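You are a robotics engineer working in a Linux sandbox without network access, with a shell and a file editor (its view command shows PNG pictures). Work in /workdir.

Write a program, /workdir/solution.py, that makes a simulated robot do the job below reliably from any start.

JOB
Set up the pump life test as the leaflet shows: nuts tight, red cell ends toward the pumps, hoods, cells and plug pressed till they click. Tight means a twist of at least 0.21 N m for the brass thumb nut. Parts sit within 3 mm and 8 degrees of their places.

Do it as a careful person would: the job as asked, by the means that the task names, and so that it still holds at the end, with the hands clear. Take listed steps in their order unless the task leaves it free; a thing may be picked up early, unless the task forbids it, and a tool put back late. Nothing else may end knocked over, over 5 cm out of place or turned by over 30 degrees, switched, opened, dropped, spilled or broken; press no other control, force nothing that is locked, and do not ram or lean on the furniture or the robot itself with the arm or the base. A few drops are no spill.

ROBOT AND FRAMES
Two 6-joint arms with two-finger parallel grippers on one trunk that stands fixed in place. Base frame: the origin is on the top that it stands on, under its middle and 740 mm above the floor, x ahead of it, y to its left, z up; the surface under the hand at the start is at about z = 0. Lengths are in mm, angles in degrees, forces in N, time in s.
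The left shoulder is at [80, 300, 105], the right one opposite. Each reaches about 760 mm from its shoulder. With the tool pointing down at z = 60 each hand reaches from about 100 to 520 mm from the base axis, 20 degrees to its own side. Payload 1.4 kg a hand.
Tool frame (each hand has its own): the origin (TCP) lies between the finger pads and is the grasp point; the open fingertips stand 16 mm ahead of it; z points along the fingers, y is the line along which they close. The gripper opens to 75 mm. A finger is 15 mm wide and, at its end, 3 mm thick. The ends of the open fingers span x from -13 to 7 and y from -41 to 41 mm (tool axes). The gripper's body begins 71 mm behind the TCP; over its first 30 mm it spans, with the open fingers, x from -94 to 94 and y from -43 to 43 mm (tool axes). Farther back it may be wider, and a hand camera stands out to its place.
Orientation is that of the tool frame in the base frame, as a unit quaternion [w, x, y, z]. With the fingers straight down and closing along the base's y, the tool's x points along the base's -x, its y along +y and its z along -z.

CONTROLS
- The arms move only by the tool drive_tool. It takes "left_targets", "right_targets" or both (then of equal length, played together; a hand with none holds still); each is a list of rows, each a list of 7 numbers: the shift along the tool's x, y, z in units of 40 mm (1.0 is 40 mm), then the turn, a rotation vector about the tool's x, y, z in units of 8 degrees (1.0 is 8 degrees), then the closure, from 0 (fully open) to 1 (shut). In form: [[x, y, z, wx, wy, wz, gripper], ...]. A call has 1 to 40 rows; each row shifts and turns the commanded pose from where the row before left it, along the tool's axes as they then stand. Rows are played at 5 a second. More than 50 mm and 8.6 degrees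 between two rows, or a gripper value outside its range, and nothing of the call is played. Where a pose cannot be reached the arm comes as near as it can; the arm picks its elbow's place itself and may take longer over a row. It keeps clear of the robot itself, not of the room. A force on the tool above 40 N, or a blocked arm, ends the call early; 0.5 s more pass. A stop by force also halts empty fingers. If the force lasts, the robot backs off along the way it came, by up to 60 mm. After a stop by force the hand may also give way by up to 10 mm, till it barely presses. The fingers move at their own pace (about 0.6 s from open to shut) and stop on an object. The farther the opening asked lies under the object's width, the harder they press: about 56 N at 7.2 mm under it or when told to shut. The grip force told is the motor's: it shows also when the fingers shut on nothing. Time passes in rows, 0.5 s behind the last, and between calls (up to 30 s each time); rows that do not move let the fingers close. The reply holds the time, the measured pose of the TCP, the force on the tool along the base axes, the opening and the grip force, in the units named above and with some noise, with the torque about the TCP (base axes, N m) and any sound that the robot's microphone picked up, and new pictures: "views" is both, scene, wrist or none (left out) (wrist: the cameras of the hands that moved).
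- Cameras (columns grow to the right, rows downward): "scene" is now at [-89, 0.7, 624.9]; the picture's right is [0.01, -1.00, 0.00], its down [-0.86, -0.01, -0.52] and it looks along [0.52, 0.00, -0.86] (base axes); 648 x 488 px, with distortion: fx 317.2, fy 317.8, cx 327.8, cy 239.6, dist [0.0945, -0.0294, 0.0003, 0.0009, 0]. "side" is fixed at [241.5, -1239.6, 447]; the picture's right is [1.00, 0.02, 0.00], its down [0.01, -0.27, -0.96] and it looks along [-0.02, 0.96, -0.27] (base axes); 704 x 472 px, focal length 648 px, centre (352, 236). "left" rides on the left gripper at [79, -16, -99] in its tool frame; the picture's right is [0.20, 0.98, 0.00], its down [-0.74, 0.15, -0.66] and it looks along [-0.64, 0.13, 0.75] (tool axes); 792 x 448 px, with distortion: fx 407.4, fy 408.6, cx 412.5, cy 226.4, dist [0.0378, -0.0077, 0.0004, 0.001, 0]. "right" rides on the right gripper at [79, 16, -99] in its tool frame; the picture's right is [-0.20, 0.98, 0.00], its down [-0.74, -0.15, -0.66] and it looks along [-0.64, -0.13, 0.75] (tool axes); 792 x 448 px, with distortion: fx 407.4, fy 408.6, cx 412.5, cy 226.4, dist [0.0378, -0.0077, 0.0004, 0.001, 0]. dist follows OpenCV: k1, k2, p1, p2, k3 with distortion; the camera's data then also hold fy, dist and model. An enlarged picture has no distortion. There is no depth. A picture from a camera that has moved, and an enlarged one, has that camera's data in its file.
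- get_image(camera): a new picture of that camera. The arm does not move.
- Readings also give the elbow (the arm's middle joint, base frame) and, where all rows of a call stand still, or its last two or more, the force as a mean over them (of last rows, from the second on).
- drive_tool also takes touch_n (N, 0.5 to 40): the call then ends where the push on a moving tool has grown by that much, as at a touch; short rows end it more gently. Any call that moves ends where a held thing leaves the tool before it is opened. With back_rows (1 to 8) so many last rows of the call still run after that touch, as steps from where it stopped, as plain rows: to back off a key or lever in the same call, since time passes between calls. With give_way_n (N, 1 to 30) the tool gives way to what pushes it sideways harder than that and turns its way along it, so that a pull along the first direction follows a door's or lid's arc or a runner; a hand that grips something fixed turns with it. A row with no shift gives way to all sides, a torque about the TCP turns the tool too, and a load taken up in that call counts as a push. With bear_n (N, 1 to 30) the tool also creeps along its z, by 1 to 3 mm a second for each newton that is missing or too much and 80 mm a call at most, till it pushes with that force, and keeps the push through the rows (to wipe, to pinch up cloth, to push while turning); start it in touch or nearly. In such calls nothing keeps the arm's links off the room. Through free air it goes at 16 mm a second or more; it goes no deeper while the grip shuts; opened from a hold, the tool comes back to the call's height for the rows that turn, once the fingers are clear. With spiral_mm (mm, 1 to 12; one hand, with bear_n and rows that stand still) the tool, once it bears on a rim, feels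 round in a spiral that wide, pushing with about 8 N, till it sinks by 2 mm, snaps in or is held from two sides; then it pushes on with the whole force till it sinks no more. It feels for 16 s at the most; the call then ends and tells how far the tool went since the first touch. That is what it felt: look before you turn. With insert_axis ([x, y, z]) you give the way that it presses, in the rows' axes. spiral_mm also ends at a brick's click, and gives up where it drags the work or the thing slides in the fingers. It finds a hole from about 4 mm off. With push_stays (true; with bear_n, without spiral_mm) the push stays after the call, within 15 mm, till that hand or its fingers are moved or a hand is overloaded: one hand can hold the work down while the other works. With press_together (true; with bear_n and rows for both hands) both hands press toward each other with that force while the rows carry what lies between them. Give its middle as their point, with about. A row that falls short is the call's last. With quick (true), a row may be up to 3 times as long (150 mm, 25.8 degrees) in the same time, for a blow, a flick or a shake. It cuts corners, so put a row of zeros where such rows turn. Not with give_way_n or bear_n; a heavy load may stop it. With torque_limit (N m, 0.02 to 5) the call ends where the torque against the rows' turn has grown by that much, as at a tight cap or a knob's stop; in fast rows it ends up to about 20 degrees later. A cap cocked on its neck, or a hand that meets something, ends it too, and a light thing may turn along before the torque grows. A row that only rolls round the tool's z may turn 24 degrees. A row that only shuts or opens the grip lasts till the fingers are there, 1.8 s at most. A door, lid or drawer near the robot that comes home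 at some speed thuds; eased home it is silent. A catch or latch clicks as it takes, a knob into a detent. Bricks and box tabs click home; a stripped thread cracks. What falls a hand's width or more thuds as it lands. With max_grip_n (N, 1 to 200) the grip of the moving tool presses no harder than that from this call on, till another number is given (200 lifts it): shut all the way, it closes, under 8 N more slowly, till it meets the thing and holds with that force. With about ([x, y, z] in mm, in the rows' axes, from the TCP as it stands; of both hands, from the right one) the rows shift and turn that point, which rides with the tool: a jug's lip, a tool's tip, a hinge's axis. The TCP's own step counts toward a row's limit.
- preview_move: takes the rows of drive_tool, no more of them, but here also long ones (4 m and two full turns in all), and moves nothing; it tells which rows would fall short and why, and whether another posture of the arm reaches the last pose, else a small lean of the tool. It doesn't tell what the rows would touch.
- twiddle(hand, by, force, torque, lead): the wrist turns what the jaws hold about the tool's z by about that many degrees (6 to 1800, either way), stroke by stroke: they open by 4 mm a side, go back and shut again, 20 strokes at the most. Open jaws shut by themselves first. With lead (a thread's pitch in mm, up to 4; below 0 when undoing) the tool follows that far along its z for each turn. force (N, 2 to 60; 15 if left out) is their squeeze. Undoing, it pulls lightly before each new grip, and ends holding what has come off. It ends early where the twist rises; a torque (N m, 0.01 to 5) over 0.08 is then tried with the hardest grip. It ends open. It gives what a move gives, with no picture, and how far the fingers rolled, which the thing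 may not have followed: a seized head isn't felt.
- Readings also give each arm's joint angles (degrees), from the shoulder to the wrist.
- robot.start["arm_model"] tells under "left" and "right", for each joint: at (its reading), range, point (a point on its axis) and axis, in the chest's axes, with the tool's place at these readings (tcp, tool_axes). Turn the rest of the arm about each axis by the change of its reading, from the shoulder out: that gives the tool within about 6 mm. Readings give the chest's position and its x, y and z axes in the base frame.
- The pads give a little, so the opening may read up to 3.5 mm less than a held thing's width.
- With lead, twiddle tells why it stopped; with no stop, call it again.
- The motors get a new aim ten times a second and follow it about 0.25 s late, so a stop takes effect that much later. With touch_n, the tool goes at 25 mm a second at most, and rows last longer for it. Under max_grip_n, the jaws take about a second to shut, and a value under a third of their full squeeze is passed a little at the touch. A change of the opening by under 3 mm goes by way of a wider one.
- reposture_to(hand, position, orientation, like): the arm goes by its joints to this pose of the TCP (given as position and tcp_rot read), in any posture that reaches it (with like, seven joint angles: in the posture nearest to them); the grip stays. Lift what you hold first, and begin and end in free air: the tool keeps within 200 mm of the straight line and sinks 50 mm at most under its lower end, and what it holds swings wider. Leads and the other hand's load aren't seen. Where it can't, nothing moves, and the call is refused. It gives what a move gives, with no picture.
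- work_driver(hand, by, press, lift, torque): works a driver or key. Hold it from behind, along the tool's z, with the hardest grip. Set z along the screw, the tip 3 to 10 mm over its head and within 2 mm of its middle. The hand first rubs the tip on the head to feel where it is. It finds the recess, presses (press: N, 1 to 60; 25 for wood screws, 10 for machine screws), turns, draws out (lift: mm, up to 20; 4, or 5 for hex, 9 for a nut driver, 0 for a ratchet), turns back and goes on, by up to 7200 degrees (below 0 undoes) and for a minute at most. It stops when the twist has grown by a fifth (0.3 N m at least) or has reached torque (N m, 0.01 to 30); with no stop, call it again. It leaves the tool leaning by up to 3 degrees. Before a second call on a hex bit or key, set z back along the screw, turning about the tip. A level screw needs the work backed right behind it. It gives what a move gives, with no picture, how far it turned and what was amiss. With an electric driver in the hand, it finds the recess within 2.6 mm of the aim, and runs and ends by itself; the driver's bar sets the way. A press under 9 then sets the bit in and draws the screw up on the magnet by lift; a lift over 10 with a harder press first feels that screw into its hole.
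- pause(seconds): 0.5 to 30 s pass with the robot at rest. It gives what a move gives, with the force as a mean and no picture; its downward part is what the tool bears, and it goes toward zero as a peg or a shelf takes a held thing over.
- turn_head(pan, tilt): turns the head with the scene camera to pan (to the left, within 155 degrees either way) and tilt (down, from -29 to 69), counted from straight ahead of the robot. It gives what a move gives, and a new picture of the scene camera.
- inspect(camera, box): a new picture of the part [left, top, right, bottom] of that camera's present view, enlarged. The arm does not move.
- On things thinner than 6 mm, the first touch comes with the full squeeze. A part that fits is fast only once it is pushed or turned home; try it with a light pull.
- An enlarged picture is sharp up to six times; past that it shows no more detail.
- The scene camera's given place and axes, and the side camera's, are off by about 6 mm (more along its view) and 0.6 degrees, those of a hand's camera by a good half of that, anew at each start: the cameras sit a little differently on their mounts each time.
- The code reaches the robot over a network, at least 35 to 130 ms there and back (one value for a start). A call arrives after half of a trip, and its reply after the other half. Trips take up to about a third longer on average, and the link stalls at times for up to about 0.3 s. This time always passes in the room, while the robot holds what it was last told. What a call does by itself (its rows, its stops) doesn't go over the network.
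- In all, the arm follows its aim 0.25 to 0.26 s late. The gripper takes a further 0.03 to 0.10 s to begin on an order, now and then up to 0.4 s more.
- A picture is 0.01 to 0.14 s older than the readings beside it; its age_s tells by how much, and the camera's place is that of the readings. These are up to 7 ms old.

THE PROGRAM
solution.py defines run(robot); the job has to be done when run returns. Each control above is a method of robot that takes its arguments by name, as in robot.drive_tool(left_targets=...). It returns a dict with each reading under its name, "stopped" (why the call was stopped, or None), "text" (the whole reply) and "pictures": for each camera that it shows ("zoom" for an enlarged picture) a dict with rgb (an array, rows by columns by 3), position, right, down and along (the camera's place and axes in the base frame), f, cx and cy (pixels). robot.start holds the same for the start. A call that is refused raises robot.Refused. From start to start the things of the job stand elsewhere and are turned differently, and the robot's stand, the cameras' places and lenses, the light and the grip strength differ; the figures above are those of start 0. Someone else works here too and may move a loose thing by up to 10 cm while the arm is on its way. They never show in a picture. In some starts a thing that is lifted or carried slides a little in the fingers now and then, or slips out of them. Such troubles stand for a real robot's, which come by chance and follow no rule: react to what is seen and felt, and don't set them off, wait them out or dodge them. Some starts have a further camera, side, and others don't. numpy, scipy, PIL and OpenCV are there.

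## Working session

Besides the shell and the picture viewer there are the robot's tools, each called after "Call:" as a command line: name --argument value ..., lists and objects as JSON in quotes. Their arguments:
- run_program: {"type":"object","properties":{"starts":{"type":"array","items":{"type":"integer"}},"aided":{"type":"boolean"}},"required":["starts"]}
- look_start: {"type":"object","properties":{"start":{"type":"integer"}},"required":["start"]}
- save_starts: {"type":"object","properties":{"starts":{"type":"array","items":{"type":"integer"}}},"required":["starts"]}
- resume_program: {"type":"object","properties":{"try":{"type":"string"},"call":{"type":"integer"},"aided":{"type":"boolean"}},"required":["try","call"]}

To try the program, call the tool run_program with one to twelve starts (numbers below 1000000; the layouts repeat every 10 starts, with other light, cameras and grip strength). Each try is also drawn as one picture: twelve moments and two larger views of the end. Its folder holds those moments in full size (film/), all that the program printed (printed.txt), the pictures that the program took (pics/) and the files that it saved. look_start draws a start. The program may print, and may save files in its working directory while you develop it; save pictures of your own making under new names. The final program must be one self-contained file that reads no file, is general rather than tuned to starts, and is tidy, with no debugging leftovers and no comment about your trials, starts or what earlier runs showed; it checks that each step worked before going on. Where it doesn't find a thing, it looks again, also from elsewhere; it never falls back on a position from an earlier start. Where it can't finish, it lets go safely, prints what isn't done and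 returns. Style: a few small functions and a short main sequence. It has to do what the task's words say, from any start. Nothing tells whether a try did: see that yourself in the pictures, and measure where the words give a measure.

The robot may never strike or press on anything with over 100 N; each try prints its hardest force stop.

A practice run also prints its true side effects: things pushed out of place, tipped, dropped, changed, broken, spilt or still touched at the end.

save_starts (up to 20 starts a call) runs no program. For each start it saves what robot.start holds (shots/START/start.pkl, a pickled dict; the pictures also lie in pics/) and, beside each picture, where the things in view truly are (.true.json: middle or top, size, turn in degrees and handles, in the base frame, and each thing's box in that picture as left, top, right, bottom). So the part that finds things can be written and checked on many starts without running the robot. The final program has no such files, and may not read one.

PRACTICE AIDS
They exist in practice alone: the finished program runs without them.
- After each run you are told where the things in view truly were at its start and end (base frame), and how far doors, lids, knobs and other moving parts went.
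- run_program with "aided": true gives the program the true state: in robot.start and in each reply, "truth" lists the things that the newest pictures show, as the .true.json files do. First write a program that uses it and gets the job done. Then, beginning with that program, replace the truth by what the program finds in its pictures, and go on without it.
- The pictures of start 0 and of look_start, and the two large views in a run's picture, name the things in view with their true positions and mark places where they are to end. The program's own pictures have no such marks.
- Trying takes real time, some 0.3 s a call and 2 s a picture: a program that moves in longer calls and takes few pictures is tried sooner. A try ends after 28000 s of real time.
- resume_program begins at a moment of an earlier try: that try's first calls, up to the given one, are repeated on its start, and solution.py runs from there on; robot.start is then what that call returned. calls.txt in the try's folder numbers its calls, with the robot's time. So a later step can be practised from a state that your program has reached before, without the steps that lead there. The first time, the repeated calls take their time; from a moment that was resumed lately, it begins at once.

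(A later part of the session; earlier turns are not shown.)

```bash
cd /workdir && ls && ls src exp tools runs && wc -l src/*.py && cat src/a_head.py src/b_shapes.py src/c_vision.py
```

```text
exp
pics
runs
shots
solution.py
src
start0
tmp
tools
exp:
arm0.py
cam0.py
dev.py
kin0.py
shapes0.py
survey.py

runs:
001_start0
003_start0
004_start0
004_start16
004_start8
005_start0
006_start0
007_start0
007_start1
007_start16
007_start23
007_start4
007_start8

src:
a_head.py
b_shapes.py
c_vision.py
d_kin.py
dev_log.py
e_arm.py
f_bench.py

tools:
build.py
mont.py
   78 src/a_head.py
   68 src/b_shapes.py
  159 src/c_vision.py
  107 src/d_kin.py
   30 src/dev_log.py
  247 src/e_arm.py
   87 src/f_bench.py
  776 total
"""Sets up the pump life test: sockets, pumps, clamp bar, nuts, hoods, cells, plug.

Things are located by fitting their outlines to the pictures. The fixture is the reference for
all cameras and for the arms' joint errors. Units are mm, degrees and N; a pose is a 4 x 4 matrix.
"""
import copy
import itertools

import cv2
import numpy as np
from scipy.ndimage import gaussian_filter1d
from scipy.optimize import least_squares
from scipy.spatial import ConvexHull
from scipy.spatial.transform import Rotation

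inv, norm = np.linalg.inv, np.linalg.norm


class Failed(Exception):
    """A step did not work."""


# ---------------------------------------------------------------- poses

UP = np.array([0.0, 0.0, 1.0])
DOWN = np.diag([-1.0, 1.0, -1.0])


def pose(place=(0, 0, 0), axes=np.eye(3)):
    result = np.eye(4)
    result[:3, :3], result[:3, 3] = axes, place
    return result


def turn(vector):
    return cv2.Rodrigues(np.radians(np.asarray(vector, float)))[0]


def turn_vector(axes):
    return Rotation.from_matrix(axes).as_rotvec(degrees=True)


def apply(frame, points):
    return np.asarray(points, float) @ frame[:3, :3].T + frame[:3, 3]


def nudged(frame, change):
    """The pose shifted along, and turned in place about, the base axes."""
    return pose(frame[:3, 3] + change[:3], turn(change[3:]) @ frame[:3, :3])


def change_to(goal, frame):
    return np.r_[goal[:3, 3] - frame[:3, 3], turn_vector(goal[:3, :3] @ frame[:3, :3].T)]


def raised(frame, height):
    return pose(UP * height) @ frame


def attitude(yaw, lean=0):
    """Tool axes: fingers down, their tips swung ahead by lean, all turned left by yaw."""
    return turn([0, 0, yaw]) @ turn([0, -lean, 0]) @ DOWN


def bearing(vector):
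    return np.degrees(np.arctan2(vector[1], vector[0]))


def angle_between(a, b):
    return np.degrees(np.arctan2(norm(np.cross(a, b)), a @ b))


def swing(a, b):
    """The shortest turn that takes direction a to direction b."""
    axis = np.cross(a, b)
    return turn(axis / (norm(axis) + 1e-12) * angle_between(a, b))


# ---------------------------------------------------------------- shapes

# Colour cues: weights on red, green and blue whose sum is larger inside an outline than outside.
LIGHT = np.array([0.5, 0.3, 0.2])
DARK = np.array([-0.1, -0.35, -0.55])
RED = np.array([0.7, -0.7, 0.0])
WARM = np.array([0.7, 0.0, -0.7])
GREEN = np.array([-0.7, 1.0, -0.5])
GREY = np.array([0.8, 0.0, -0.4])


class Piece:
    """A convex piece of a thing. With a cue its outline is looked for; if solid it blocks."""

    def __init__(self, points, cue=None, solid=True):
        self.points, self.cue = np.array(points, float), cue
        self.middle = self.points.mean(0)
        self.radius = norm(self.points - self.middle, axis=1).max()
        self.faces = np.unique(ConvexHull(self.points).equations.round(4), axis=0) if solid else None


def box(xs, ys, zs):
    return np.array(list(itertools.product(xs, ys, zs)), float)


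def lathe(profile, x=0, y=0):
    """Points on upright circles, each given as (radius, height)."""
    angles = np.radians(np.arange(0, 360, 10))
    return np.concatenate([np.c_[x + r * np.cos(angles), y + r * np.sin(angles), np.full(36, z)]
                           for r, z in profile])


# The fixture's frame lies under the middle of its plate, x from the cell holders to the pumps.
STATIONS, POSTS, PUMP_ROW, PIN = (75, 25, -25, -75), (124, -124), 40, (-40, -124)


def fixture_pieces():
    pieces = [Piece(box((-79.7, 79.9), (-149.8, 149.8), (0, 11.8)), GREY),
              Piece(lathe([(13, 12), (13, 14.6)], *PIN), DARK),
              Piece(lathe([(4.8, 14.6), (4.8, 23.6), (2.8, 25.6)], *PIN), WARM)]
    for y in STATIONS:
        sides = (y - 11, y + 11)
        pieces += [Piece(np.r_[box((-9.8, 1.8), sides, (12, 27.2)), box((-7.8, 1.8), sides, [29.2])], RED),
                   Piece(box((-67, -9.8), sides, (12, 14.6)), DARK),
                   Piece(box((-67, -63), sides, (12, 29)), DARK),
                   Piece(lathe([(21.3, 17.3)], PUMP_ROW, y), LIGHT, solid=False)]
        pieces += [Piece(box(xs, (y + 7.5 * s, y + 11 * s), (12, 25)))
                   for s in (1, -1) for xs in ((-67, -53), (-19, -9.8))]
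    for y in POSTS:
        pieces += [Piece(lathe([(9, 12), (9, 80)], PUMP_ROW, y)),
                   Piece(lathe([(9, 80)], PUMP_ROW, y), GREY, solid=False),
                   Piece(lathe([(4, 80), (4, 103.5), (2.5, 105)], PUMP_ROW, y))]
    return pieces


def finger_pieces(gap):
    """The fingers in the tool frame."""
    tip = np.r_[box((6.2, -4.8), (-0.1, 2.6), [14.1]), box([6.35], (-0.1, 6.3), [-6.85]),
                box([-23.3], (-0.1, 4), [-6.85])]
    rim = np.r_[box((7, -6), (-0.7, 3.5), [15]), box((7.5, -25), (-0.7, 7.5), [-7])]
    root = np.r_[box((8, -26), (-1, 8), [-5]), box((10, -80), (-1, 27), (-48, -80))]
    return [[Piece((points + [0, gap / 2, 0]) * [1, side, 1], cue) for side in (1, -1)]
            for points, cue in ((tip, DARK), (rim, None), (root, None))]


FIXTURE = fixture_pieces()


# ---------------------------------------------------------------- outline fitting

class View:
    """A picture without distortion and colour cast, and its camera's pose."""

    def __init__(self, picture, balance=1.0):
        self.f = picture["f"]
        self.centre = np.array([picture["cx"], picture["cy"]]) - 0.5
        rgb = (np.asarray(picture["rgb"]) * balance).astype(np.float32)
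        self.size = np.array(rgb.shape[1::-1])
        self.valid = np.ones(rgb.shape[:2], np.uint8)
        if picture.get("dist") is not None:
            ideal = np.array([[self.f, 0, self.centre[0]], [0, self.f, self.centre[1]], [0, 0, 1]])
            lens = ideal.copy()
            lens[1, 1] = picture.get("fy", self.f)
            maps = cv2.initUndistortRectifyMap(lens, np.array(picture["dist"], float), None, ideal,
                                               rgb.shape[1::-1], cv2.CV_32FC1)
            rgb = cv2.remap(rgb, *maps, cv2.INTER_CUBIC, borderMode=cv2.BORDER_REPLICATE)
            self.valid = cv2.remap(self.valid, *maps, cv2.INTER_NEAREST)
        self.valid = cv2.erode(self.valid, np.ones((7, 7), np.uint8), borderValue=0)
        self.rgb = cv2.GaussianBlur(rgb, (0, 0), 0.7)
        axes = np.array([picture["right"], picture["down"], picture["along"]]).T
        self.stated = pose(picture["position"], Rotation.from_matrix(axes).as_matrix())
        self.pose = self.stated
        self.blockers = []

    def project(self, points):
        local = apply(inv(self.pose), points)
        return local[..., :2] / np.maximum(local[..., 2:], 1.0) * self.f + self.centre

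    def ray(self, pixels):
        flat = (np.asarray(pixels, float) - self.centre) / self.f
        return np.concatenate([flat, np.ones_like(flat[..., :1])], -1) @ self.pose[:3, :3].T

    def at_height(self, pixels, height):
        ray = self.ray(pixels)
        return self.pose[:3, 3] + ray * (height - self.pose[2, 3]) / ray[..., 2:]

    def colours(self, pixels):
        return cv2.remap(self.rgb, pixels.astype(np.float32), None, cv2.INTER_LINEAR,
                         borderMode=cv2.BORDER_REPLICATE)

    def shows(self, pixels):
        columns, rows = np.clip(np.rint(pixels), 0, self.size - 1).astype(int).T
        return self.valid[rows, columns].T > 0


def hidden(eye, points, frame, pieces):
    """Which points lie behind one of the solid pieces of a thing at that pose."""
    start, ends = apply(inv(frame), eye), apply(inv(frame), points)
    rays = ends - start
    lengths = norm(rays, axis=1)
    rays /= lengths[:, None]
    result = np.zeros(len(points), bool)
    for piece in pieces:
        if piece.faces is None:
            continue
        near = np.flatnonzero(norm(np.cross(rays, piece.middle - start), axis=1) < piece.radius)
        slope = rays[near] @ piece.faces[:, :3].T + 1e-12
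        meets = -(piece.faces[:, :3] @ start + piece.faces[:, 3] + 0.15) / slope
        enters = np.where(slope < 0, meets, 0).max(1)
        leaves = np.where(slope > 0, meets, np.inf).min(1)
        result[near] |= enters < np.minimum(leaves, lengths[near])
    return result


def outline(view, frame, pieces, blockers=(), spacing=4.0):
    """Visible points on the pieces' outlines, with outward picture normals and colour cues."""
    rows = [np.zeros((0, 8))]
    for piece in pieces:
        corners = apply(frame, piece.points)
        if piece.cue is None or apply(inv(view.pose), corners)[:, 2].min() < 5:
            continue
        pixels = view.project(corners)
        first = cv2.convexHull(pixels.astype(np.float32), returnPoints=False)[:, 0]
        second = np.roll(first, -1)
        sides = pixels[second] - pixels[first]
        lengths = norm(sides, axis=1) + 1e-9
        ends = np.cumsum(lengths)
        along = np.arange(spacing / 2, ends[-1], max(spacing, ends[-1] / 1500))
        side = np.searchsorted(ends, along)
        share = ((ends[side] - along) / lengths[side])[:, None]
        points = piece.points[first[side]] * share + piece.points[second[side]] * (1 - share)
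        normals = (sides[:, ::-1] * [1, -1] / lengths[:, None])[side]
        rows.append(np.c_[points, normals, np.tile(piece.cue, (len(side), 1))])
    rows = np.concatenate(rows)
    rows = rows[view.shows(view.project(apply(frame, rows[:, :3])))]
    points = apply(frame, rows[:, :3])
    covered = np.zeros(len(rows), bool)
    for place, solids in [(frame, pieces), *view.blockers, *blockers]:
        covered |= hidden(view.pose[:3, 3], points, place, solids)
    rows = rows[~covered]
    return rows[:, :3], rows[:, 3:5], rows[:, 5:]


def best_shift(view, pixels, normals, cues, reach):
    """The shift in the picture, within reach pixels, that lays an outline on the most edges."""
    every = max(1, len(pixels) // 250)
    pixels, normals, cues = pixels[::every], normals[::every], cues[::every]
    stride = max(1.0, reach / 22)
    steps = np.arange(-(reach // stride), reach // stride + 1) * stride
    shifts = np.stack(np.meshgrid(steps, steps), -1).reshape(-1, 2)
    places, across = pixels + shifts[:, None], normals * max(1.5, stride)
    contrast = np.einsum("snc,nc->sn", view.colours(places - across) - view.colours(places + across), cues)
    scores = np.tanh(np.maximum(contrast, 0) / 20).mean(1)
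    return shifts[np.argmax(scores * (1 - 0.1 * (norm(shifts, axis=1) / reach) ** 2))]


def nearest_edges(view, pixels, normals, cues, reach):
    """For each outline point the edge along its normal, and how distinct it is, from 0 to 1."""
    steps = np.arange(-reach - 2, reach + 2.1, 0.5)
    profile = np.einsum("nsc,nc->ns", view.colours(pixels[:, None] + normals[:, None] * steps[:, None]), cues)
    fall = -2 * gaussian_filter1d(profile, 1.2, axis=1, order=1)
    peaks = (fall >= np.roll(fall, 1, 1)) & (fall > np.roll(fall, -1, 1)) & (abs(steps) <= reach)
    merit = np.sqrt(np.maximum(fall, 0)) * peaks * np.exp(-0.5 * (steps / reach) ** 2)
    best = np.clip(merit.argmax(1), 1, len(steps) - 2)
    before, at, after = (fall[np.arange(len(best)), best + k] for k in (-1, 0, 1))
    offset = steps[best] + 0.25 * np.clip((after - before) / (2 * at - before - after + 1e-9), -1, 1)
    distinct = np.clip((at - 1.5) / 6, 0, 1) * (merit.max(1) > 0)
    return pixels + normals * offset[:, None], distinct


class Fit:
    """The pose at which a thing's outline matches the picture.

    spread is how far the guess may be off: six deviations along and about the base axes, or their
    covariance. support is the share of the outline found, certainty the inverse covariance won.
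    """

    def __init__(self, view, guess, pieces, spread, reach, blockers=()):
        spread = np.asarray(spread, float)
        self.prior = inv(spread if spread.ndim == 2 else np.diag(spread ** 2))
        self.view, self.guess, self.pose = view, guess, guess
        self.support, self.count, self.certainty = 0.0, 0, np.zeros((6, 6))
        for stage, width in enumerate((7, 5, 3, 2, 2) if reach > 12 else (4, 3, 2, 2)):
            points, normals, cues = outline(view, self.pose, pieces, blockers)
            if len(points) < 12:
                self.support = 0.0
                return
            pixels = view.project(apply(self.pose, points))
            if stage == 0 and reach:
                pixels = pixels + best_shift(view, pixels, normals, cues, reach)
            self.adjust(points, normals, *nearest_edges(view, pixels, normals, cues, width), width / 4)

    def adjust(self, points, normals, edges, distinct, tolerance):
        def misses(frame):
            return ((self.view.project(apply(frame, points)) - edges) * normals).sum(1)

        for slack in (30, 3, 1, 1, 1):
            miss = misses(self.pose)
            slopes = np.stack([misses(nudged(self.pose, step)) - miss for step in np.eye(6) * 0.01], 1) * 100
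            weights = distinct / (1 + (miss / (tolerance * slack * 1.5)) ** 2) ** 2
            self.certainty = slopes.T @ (slopes * weights[:, None])
            pull = slopes.T @ (weights * miss) + self.prior @ change_to(self.pose, self.guess)
            self.pose = nudged(self.pose, -np.linalg.solve(self.certainty + self.prior, pull))
        found = (abs(misses(self.pose)) < 1.2) * np.minimum(3 * distinct, 1)
        self.support, self.count = found.mean(), found.sum()
```

```bash
cd /workdir && cat src/d_kin.py src/e_arm.py
```

```text
# ---------------------------------------------------------------- kinematics

# Joints count from the upper arm upright, the forearm level and the fingers pointing down.
LIMITS = np.array([[-148, 148], [-88, 118], [-88, 85], [-178, -2], [-88, 88], [-118, 118]])
STIFFNESS = np.array([80, 80, 80, 10, 10, 10])  # N m per radian
BACKLASH = np.array([0.16, 0.03, 0.015, 0, 0.06, 0.03])
WRIST = np.array([-44, 0, -166.3])  # in the tool frame


def skeleton(joints):
    """Shoulder, elbow, wrist motor and tool pose, counted from the arm's foot."""
    heading = turn(UP * joints[0])
    upper, fore, wrist = (heading @ turn([0, pitch, 0]) for pitch in np.cumsum(joints[1:4]))
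    shoulder = heading @ [20, 0, 105]
    elbow = shoulder + upper @ [0, 0, 264]
    centre = elbow + fore @ [245, 0, 60] + wrist @ [0, 0, -74]
    axes = wrist @ turn([joints[4], 0, 0]) @ turn(UP * joints[5]) @ DOWN
    return shoulder, elbow, centre + wrist @ [68, 0, 0], pose(centre - axes @ WRIST, axes)


def tool_pose(joints):
    return skeleton(joints)[3]


def joints_at(tool):
    """Inverse of tool_pose. A pose beyond reach gives an elbow beyond its limit."""
    x, y, z = apply(tool, WRIST)
    heading = bearing((x, y))
    m = turn(-UP * heading) @ tool[:3, :3] @ DOWN
    pitch, sway, roll = np.arctan2(m[0, 2], m[2, 2]), -np.arcsin(m[1, 2]), np.arctan2(m[1, 0], m[1, 1])
    out, up = np.hypot(x, y) - 20 + 74 * np.sin(pitch), z - 105 + 74 * np.cos(pitch)
    upper, fore, span = 264, np.hypot(245, 60), np.hypot(out, up)
    bend = np.arccos(np.clip((span ** 2 - upper ** 2 - fore ** 2) / (2 * upper * fore), -1, 1))
    shoulder = np.arctan2(out, up) - np.arctan2(fore * np.sin(bend), upper + fore * np.cos(bend))
    elbow = bend - np.arctan2(245, 60) if span < upper + fore - 12 else -np.pi
    return np.r_[heading, np.degrees([shoulder, elbow, pitch - shoulder - elbow, sway, roll])]


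def leeway(joints):
    return min((joints - LIMITS[:, 0]).min(), (LIMITS[:, 1] - joints).min())


def sag(joints):
    """How far the arm's own weight bends each joint beyond its reading."""
    shoulder, fore, pitch = np.radians(np.cumsum(joints[1:4]))
    sway = np.radians(joints[4])
    at_wrist = 0.15 * np.cos(pitch) - (1.02 + 0.51 * np.cos(sway)) * np.sin(pitch)
    at_elbow = at_wrist + 4.9 * np.cos(fore) + 1.4 * np.sin(fore)
    return np.array([0, 0.04 * (at_elbow + 8.4 * np.sin(shoulder)), 0.04 * at_elbow, 0.55 * at_wrist,
                     -0.46 * np.cos(pitch) * np.sin(sway), 0])


def lead_for(joints, point, force):
    """How far the aim must lead the soft joints to exert a force at a point of the tool."""
    here = apply(tool_pose(joints), point)
    levers = np.array([apply(tool_pose(joints + step), point) - here for step in np.eye(6) * 0.01])
    return np.degrees(levers / 1000 / np.radians(0.01) @ force / STIFFNESS)


class Calibration:
    """Where an arm truly is: errors of its foot, its camera's mount, its joint zeros and its sag."""

    USUAL = np.r_[15, 12, 2, 0.2, 1, 0.3, 5, 5, 5, 0.4, 0.4, 0.4, 1, 1, 1, 3, 3, 4, [0.25] * 6]

    def __init__(self, side):
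        self.stand = pose([60, 300 * side, 0])
        axes = [[0.2028 * side, -0.7388, -0.6426], [0.9792, 0.153 * side, 0.1332 * side], [0, -0.6563, 0.7545]]
        self.bracket = pose([78.9, -16.4 * side, -100.15], Rotation.from_matrix(axes).as_matrix())
        self.adopt(np.zeros(24))

    def adopt(self, errors):
        self.errors = errors
        self.foot, self.mount = nudged(self.stand, errors[:6]), nudged(self.bracket, errors[6:12])

    def bias(self, joints):
        return self.errors[12:18] + (1 + self.errors[18:]) * sag(joints)

    def tool(self, joints):
        return self.foot @ tool_pose(joints + self.bias(joints))

    def joints(self, tool):
        true = joints_at(inv(self.foot) @ tool)
        return true - self.bias(true - self.errors[12:18])

    def reading(self, view):
        """The joint readings that belong to a picture of the hand's camera."""
        return joints_at(inv(self.stand) @ view.stated @ inv(self.bracket))

    def solve(self, fixture, fits, fingers=None):
        """Fit the errors to sightings of the fixture and of the fingertips."""
        seen = [(fit.view.joints, inv(fit.view.pose) @ fit.pose,
                 np.linalg.cholesky(inv(4 * inv(fit.certainty) + np.diag([0.1] * 3 + [0.003] * 3))).T)
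                for fit in fits]

        def misses(errors):
            self.adopt(errors)
            parts = [errors / self.USUAL]
            for joints, relative, weight in seen:
                miss = weight @ change_to(self.tool(joints) @ self.mount @ relative, fixture)
                parts.append(miss / (1 + miss @ miss / 25) ** 0.25)
            if fingers:
                parts.append(4 * (self.mount @ inv(fingers.view.pose) @ fingers.pose)[:3, 3])
            return np.concatenate(parts)

        self.adopt(least_squares(misses, self.errors, x_scale=self.USUAL, max_nfev=25).x)


# ---------------------------------------------------------------- arms

# Balls (x, y, z, radius) that cover one finger, from its inner face, and the rest of the hand.
FINGER_BALLS = np.array([(4.5, 1.4, 12.7, 1.7), (-3.2, 1.4, 12.7, 1.7), (4, 2.3, 4, 2.5), (-10, 2, 4, 2.3),
                         (3, 3.2, -6, 3.4), (-18, 2.5, -6, 3), (2, 5, -18, 5.5), (-13, 5, -18, 5.5),
                         (-28, 4, -19, 5), (1, 8, -32, 8.5), (-22, 8, -32, 8.5), (-45, 7, -35, 7),
                         *[(x, 12, -54, 13) for x in range(-82, 0, 20)]])
BODY_BALLS = np.array([*[(x, y, -80, 19) for x in (-6, -42, -76) for y in (-34, 0, 34)],
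                       *[(-44, 0, z, 33) for z in (-115, -150, -185)]])
CAMERA_BALLS = np.array([(86, -17, -108, 19), (55, -13, -115, 10), (20, -8, -120, 10)])
WIGGLE = np.array([1.3, 1.7, -1.7, 1.3, -1.2, 1.2])  # swung to and fro, it frees the joints of friction


def distances(balls, solids):
    """For each ball the distance to the table or the nearest solid, 30 mm at the most."""
    result = np.minimum(balls[:, 2] - balls[:, 3], 30)
    for frame, pieces in solids:
        local = (balls[:, :3] - frame[:3, 3]) @ frame[:3, :3]
        for piece in pieces:
            near = np.flatnonzero(norm(local - piece.middle, axis=1) < piece.radius + balls[:, 3] + 30)
            if piece.faces is not None and len(near):
                apart = (local[near] @ piece.faces[:, :3].T + piece.faces[:, 3]).max(1) - balls[near, 3]
                result[near] = np.minimum(result[near], apart)
    return result


def effort(first, second):
    """How many rows the move between two postures takes at travelling speed."""
    change = change_to(tool_pose(second), tool_pose(first))
    return max(norm(change[:3]) / 36, norm(change[3:]) / 7.5, abs(second - first).max() / 14)


def paced(path):
    """Postures, one a row, that follow a path of postures and start and end gently."""
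    fine = np.concatenate([np.linspace(a, b, 2 + int(2 * effort(a, b))) for a, b in zip(path, path[1:])])
    done = np.cumsum([0] + [effort(a, b) + 1e-6 for a, b in zip(fine, fine[1:])])
    steps = np.r_[0.5, np.ones(max(0, int(np.ceil(done[-1] - 1)))), 0.5]
    marks = np.cumsum(steps) / steps.sum() * done[-1]
    return list(np.stack([np.interp(marks, done, joint) for joint in fine.T], 1))


class Arm:
    """One arm. Poses given to it and told by it are true ones, in the frame of the bench."""

    def __init__(self, robot, bench, name):
        self.robot, self.bench, self.name = robot, bench, name
        self.side = 1 if name == "left" else -1
        self.model = Calibration(self.side)
        self.balance = 1.0
        self.drift = np.eye(4)  # what the last look at the fixture adds to the model
        self.opening = 75.0
        self.load, self.hold = None, None  # the part in the fingers, and its pose in the tool frame
        self.joints, self.slack, self.clicks = np.zeros(6), np.zeros(6), 0
        self.read(robot.start)
        self.aim = self.joints

    @property
    def hand(self):
        return self.drift @ self.model.tool(self.joints + self.slack)

    def joints_for(self, hand):
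        return self.model.joints(inv(self.drift) @ hand)

    def track(self, joints):
        self.slack = np.clip(self.slack - (joints - self.joints), -BACKLASH, BACKLASH)
        self.joints = joints

    def read(self, reply):
        w, *xyz = reply[f"{self.name}_tcp_rot"]
        tool = pose(reply[f"{self.name}_position"], Rotation.from_quat([*xyz, w]).as_matrix())
        self.track(joints_at(inv(self.model.stand) @ tool))
        self.gap, self.squeeze = reply[f"{self.name}_finger_gap"], reply[f"{self.name}_finger_force"]
        self.force = np.array(reply[f"{self.name}_ft_force"])
        self.torque = np.array(reply[f"{self.name}_ft_torque"])
        self.clicks += "click" in reply["text"]
        note_reply(self, reply)  #DEV

    def play(self, postures, **options):
        """Drive the aim through these postures, one a row. Tells why it stopped early, if it did."""
        for first in range(0, len(postures), 40):
            rows = []
            for joints in postures[first:first + 40]:
                step = inv(tool_pose(self.aim)) @ tool_pose(joints)
                rows.append(np.r_[step[:3, 3] / 40, turn_vector(step[:3, :3]) / 8, 1 - self.opening / 75].tolist())
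                self.aim = joints
            reply = self.robot.drive_tool(**{f"{self.name}_targets": rows}, **options)
            self.read(reply)
            stop = reply["stopped"] or next((key for key in reply if "out of reach" in key), None)
            if stop:
                self.aim = self.joints
                return stop
        return None

    def move(self, postures, **options):
        stop = self.play(postures, **options)
        if self.load and self.gap < self.load.width - 6:
            self.load = None
            raise Failed("a part slipped out of the fingers")
        if stop:
            raise Failed(f"the {self.name} arm was stopped: {stop}")

    def set_fingers(self, opening, force=200):
        self.opening = float(np.clip(opening, 0, 75))
        self.play([self.aim] * (1 if opening else 3), max_grip_n=force)

    def balls(self, joints, gap, bulk=None):
        """Balls that cover the hand in that posture, and the points of its load."""
        finger = FINGER_BALLS + [0, gap / 2, 0, 0]
        balls = np.r_[finger, finger * [1, -1, 1, 1], BODY_BALLS, CAMERA_BALLS * [1, self.side, 1, 1]]
        if bulk is not None:
            balls = np.r_[balls, np.c_[bulk, np.zeros(len(bulk))]]
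        shoulder, elbow, motor, tool = skeleton(joints + self.model.bias(joints))
        balls = np.r_[np.c_[apply(tool, balls[:, :3]), balls[:, 3]], [[*motor, 45]]]
        share = np.clip((balls[:, :3] - shoulder) @ (elbow - shoulder) / 264 ** 2, 0, 1)[:, None]
        from_upper_arm = norm(balls[:, :3] - shoulder - share * (elbow - shoulder), axis=1) - balls[:, 3] - 45
        return np.c_[apply(self.model.foot, balls[:, :3]), balls[:, 3]], from_upper_arm

    def room(self, postures, gap, solids, bulk=None):
        """The free distance round each ball of the hand: one row for each posture."""
        balls, own = zip(*(self.balls(joints, gap, bulk) for joints in postures))
        return np.minimum(distances(np.concatenate(balls), solids).reshape(len(own), -1), own)

    def leaning(self, hand):
        """The posture for a hand pose, with the fingers swung outward as far as reach demands."""
        outward = turn(UP * self.model.joints(hand)[0]) @ [0, -1, 0]
        postures = (self.model.joints(nudged(hand, np.r_[0, 0, 0, outward * lean])) for lean in range(0, 60, 2))
        return next((joints for joints in postures if leeway(joints) > 1), None)

    def routes(self, target):
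        """Ways from the present posture to another: the direct one, then ever higher arches."""
        yield [self.aim, target]
        ends = [self.model.tool(joints) for joints in (self.aim, target)]
        for top in np.arange(min(end[2, 3] for end in ends) + 20, 330, 20):
            up, down = ([self.leaning(raised(end, rise)) for rise in np.arange(top - end[2, 3], 0, -20)[::-1]]
                        for end in ends)
            if all(joints is not None for joints in up + down):
                yield [self.aim, *up, *down[::-1], target]

    def travel(self, target):
        """Go to a posture by the lowest way that keeps hand and load clear of everything."""
        bulk = apply(self.hold, self.load.kind.bulk) if self.load else None
        gap, solids = max(self.gap, self.opening), self.bench.solids()
        best, widest = None, -10.0
        for route in self.routes(target):
            rows = [self.aim, *paced(route)]
            fine = np.concatenate([np.linspace(a, b, 3, endpoint=False) for a, b in zip(rows, rows[1:])])
            room = self.room([*fine, target], gap, solids, bulk).min(1)
            index = np.arange(len(room))
            wanted = np.minimum(14, np.minimum(room[0] - 1 + index / 2, room[-1] - 1 + index[::-1] / 2))
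            spare = (room - wanted).min()
            if spare > widest and (room >= np.minimum(wanted, 1)).all():
                best, widest = rows[1:], spare
            if spare >= 0:
                break
        if best is None:
            raise Failed(f"the {self.name} arm has no free way")
        note("travel", target, "rows", len(best), "spare", widest)  #DEV
        self.drift = np.eye(4)
        self.move(best)

    def line(self, goal, step):
        start = self.drift @ self.model.tool(self.aim)
        change = change_to(goal, start)
        count = int(max(norm(change[:3]) / step, norm(change[3:]) / 6)) + 1
        postures = [self.joints_for(nudged(start, change * (k + 1) / count)) for k in range(count)]
        if min(map(leeway, postures)) < -1:
            raise Failed(f"the {self.name} arm cannot reach that far")
        return [np.clip(joints, *LIMITS.T) for joints in postures]

    def glide(self, goal, step=12):
        """Move along a straight line, by so many mm a row."""
        self.move(self.line(goal, step))

    def settle(self, goal, tolerance=1.2):
        """Move along a straight line and swing out at its end, till the hand reads as there."""
        for _ in range(4):
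            postures = self.line(goal, 15)
            reach = np.minimum(abs(WIGGLE), abs(LIMITS.T - postures[-1]).min(0)) * np.sign(WIGGLE)
            self.move(postures + [postures[-1] + reach * (-1) ** k * k / 9 for k in range(9, -1, -1)])
            self.slack = np.zeros(6)
            miss = change_to(goal, self.hand)
            note("settle", goal[:3, 3], "miss", miss)  #DEV
            if norm(miss[:3] * [1, 1, 0.7]) < tolerance and norm(miss[3:]) < 1:
                break
            self.aim = self.joints

    def look(self):
        """A picture of the hand's camera."""
        view = View(self.robot.get_image(camera=self.name)["pictures"][self.name], self.balance)
        self.track(self.model.reading(view))
        view.joints = self.joints + self.slack
        note_view(view, self)  #DEV
        return self.placed(view)

    def placed(self, view):
        hand = self.drift @ self.model.tool(view.joints)
        _, rims, roots = finger_pieces(self.gap)
        view.pose, view.blockers = hand @ self.model.mount, [(hand, rims + roots)]
        return view

    def sight_fixture(self, view, widely=False):
        self.placed(view)
        rolls, depths, reach = ((-8, -4, 0, 4, 8), (-12, 0, 12), 80) if widely else ((0,), (0,), 25)
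        guesses = [view.pose @ pose(UP * depth, turn(UP * roll)) @ inv(view.pose) @ self.bench.fixture
                   for roll in rolls for depth in depths]
        fits = [Fit(view, guess, FIXTURE, [20, 20, 20, 4, 4, 4], reach) for guess in guesses]
        return max((fit for fit in fits if fit.support > 0.58 and fit.count > 250),
                   key=lambda fit: fit.support, default=None)

    def vantage(self, point, yaw, lean, height):
        """The posture in which the camera faces a point, with the fingers at that height."""
        axes = attitude(yaw, lean)
        eye, sight = axes @ self.model.mount[:3, 3], axes @ [-0.47, 0.1 * self.side, 0.88]
        return self.leaning(pose(point - sight * (point[2] - height - eye[2]) / sight[2] - eye, axes))

    def calibrate(self):
        """Look at the fixture from several postures and work out the arm's errors."""
        views, fits = [], []
        for y, yaw, lean, height in ((70, 10, 0, 130), (90, 75, 20, 135), (60, 95, 0, 135), (0, 50, 25, 130),
                                     (-40, 35, 5, 130), (-30, -10, 15, 110), (40, -30, 10, 110), (50, 20, 25, 70)):
            self.travel(self.vantage(apply(self.bench.fixture, [0, y * self.side, 12]),
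                                     -yaw * self.side, lean, height))
            self.play([self.aim])
            views.append(self.look())
            fit = (fits and self.sight_fixture(views[-1])) or self.sight_fixture(views[-1], widely=True)
            if fit:
                fits.append(fit)
                self.model.solve(self.bench.fixture, fits)
        fits = [fit for fit in map(self.sight_fixture, views) if fit]
        if len(fits) < 4:
            raise Failed(f"the {self.name} hand's camera does not find the fixture")
        self.balance = colour_balance(fits)
        blend = copy.copy(views[0])
        blend.rgb, blend.pose, blend.blockers = np.mean([view.rgb for view in views], 0), self.model.mount, []
        tips, _, roots = finger_pieces(self.gap)
        fingers = max((Fit(blend, pose(blend.pose[:3, 2] * depth), tips + roots, [6, 6, 6, 0.3, 0.3, 0.3], 45)
                       for depth in (-6, 0, 6)), key=lambda fit: fit.support)
        self.model.solve(self.bench.fixture, fits, fingers if fingers.support > 0.6 else None)
        note("calibrated", self.name, np.array([f.support for f in fits]), fingers.support, fingers.pose[:3, 3], self.model.errors, self.balance)  #DEV

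    def park(self):
        """Swing out to the side, out of the other arm's way and of the head camera's view."""
        posture = np.array([30.0 * self.side, -10, 0, -15, 0, 0])
        if abs(self.aim - posture).max() > 2:
            self.travel(posture)
```

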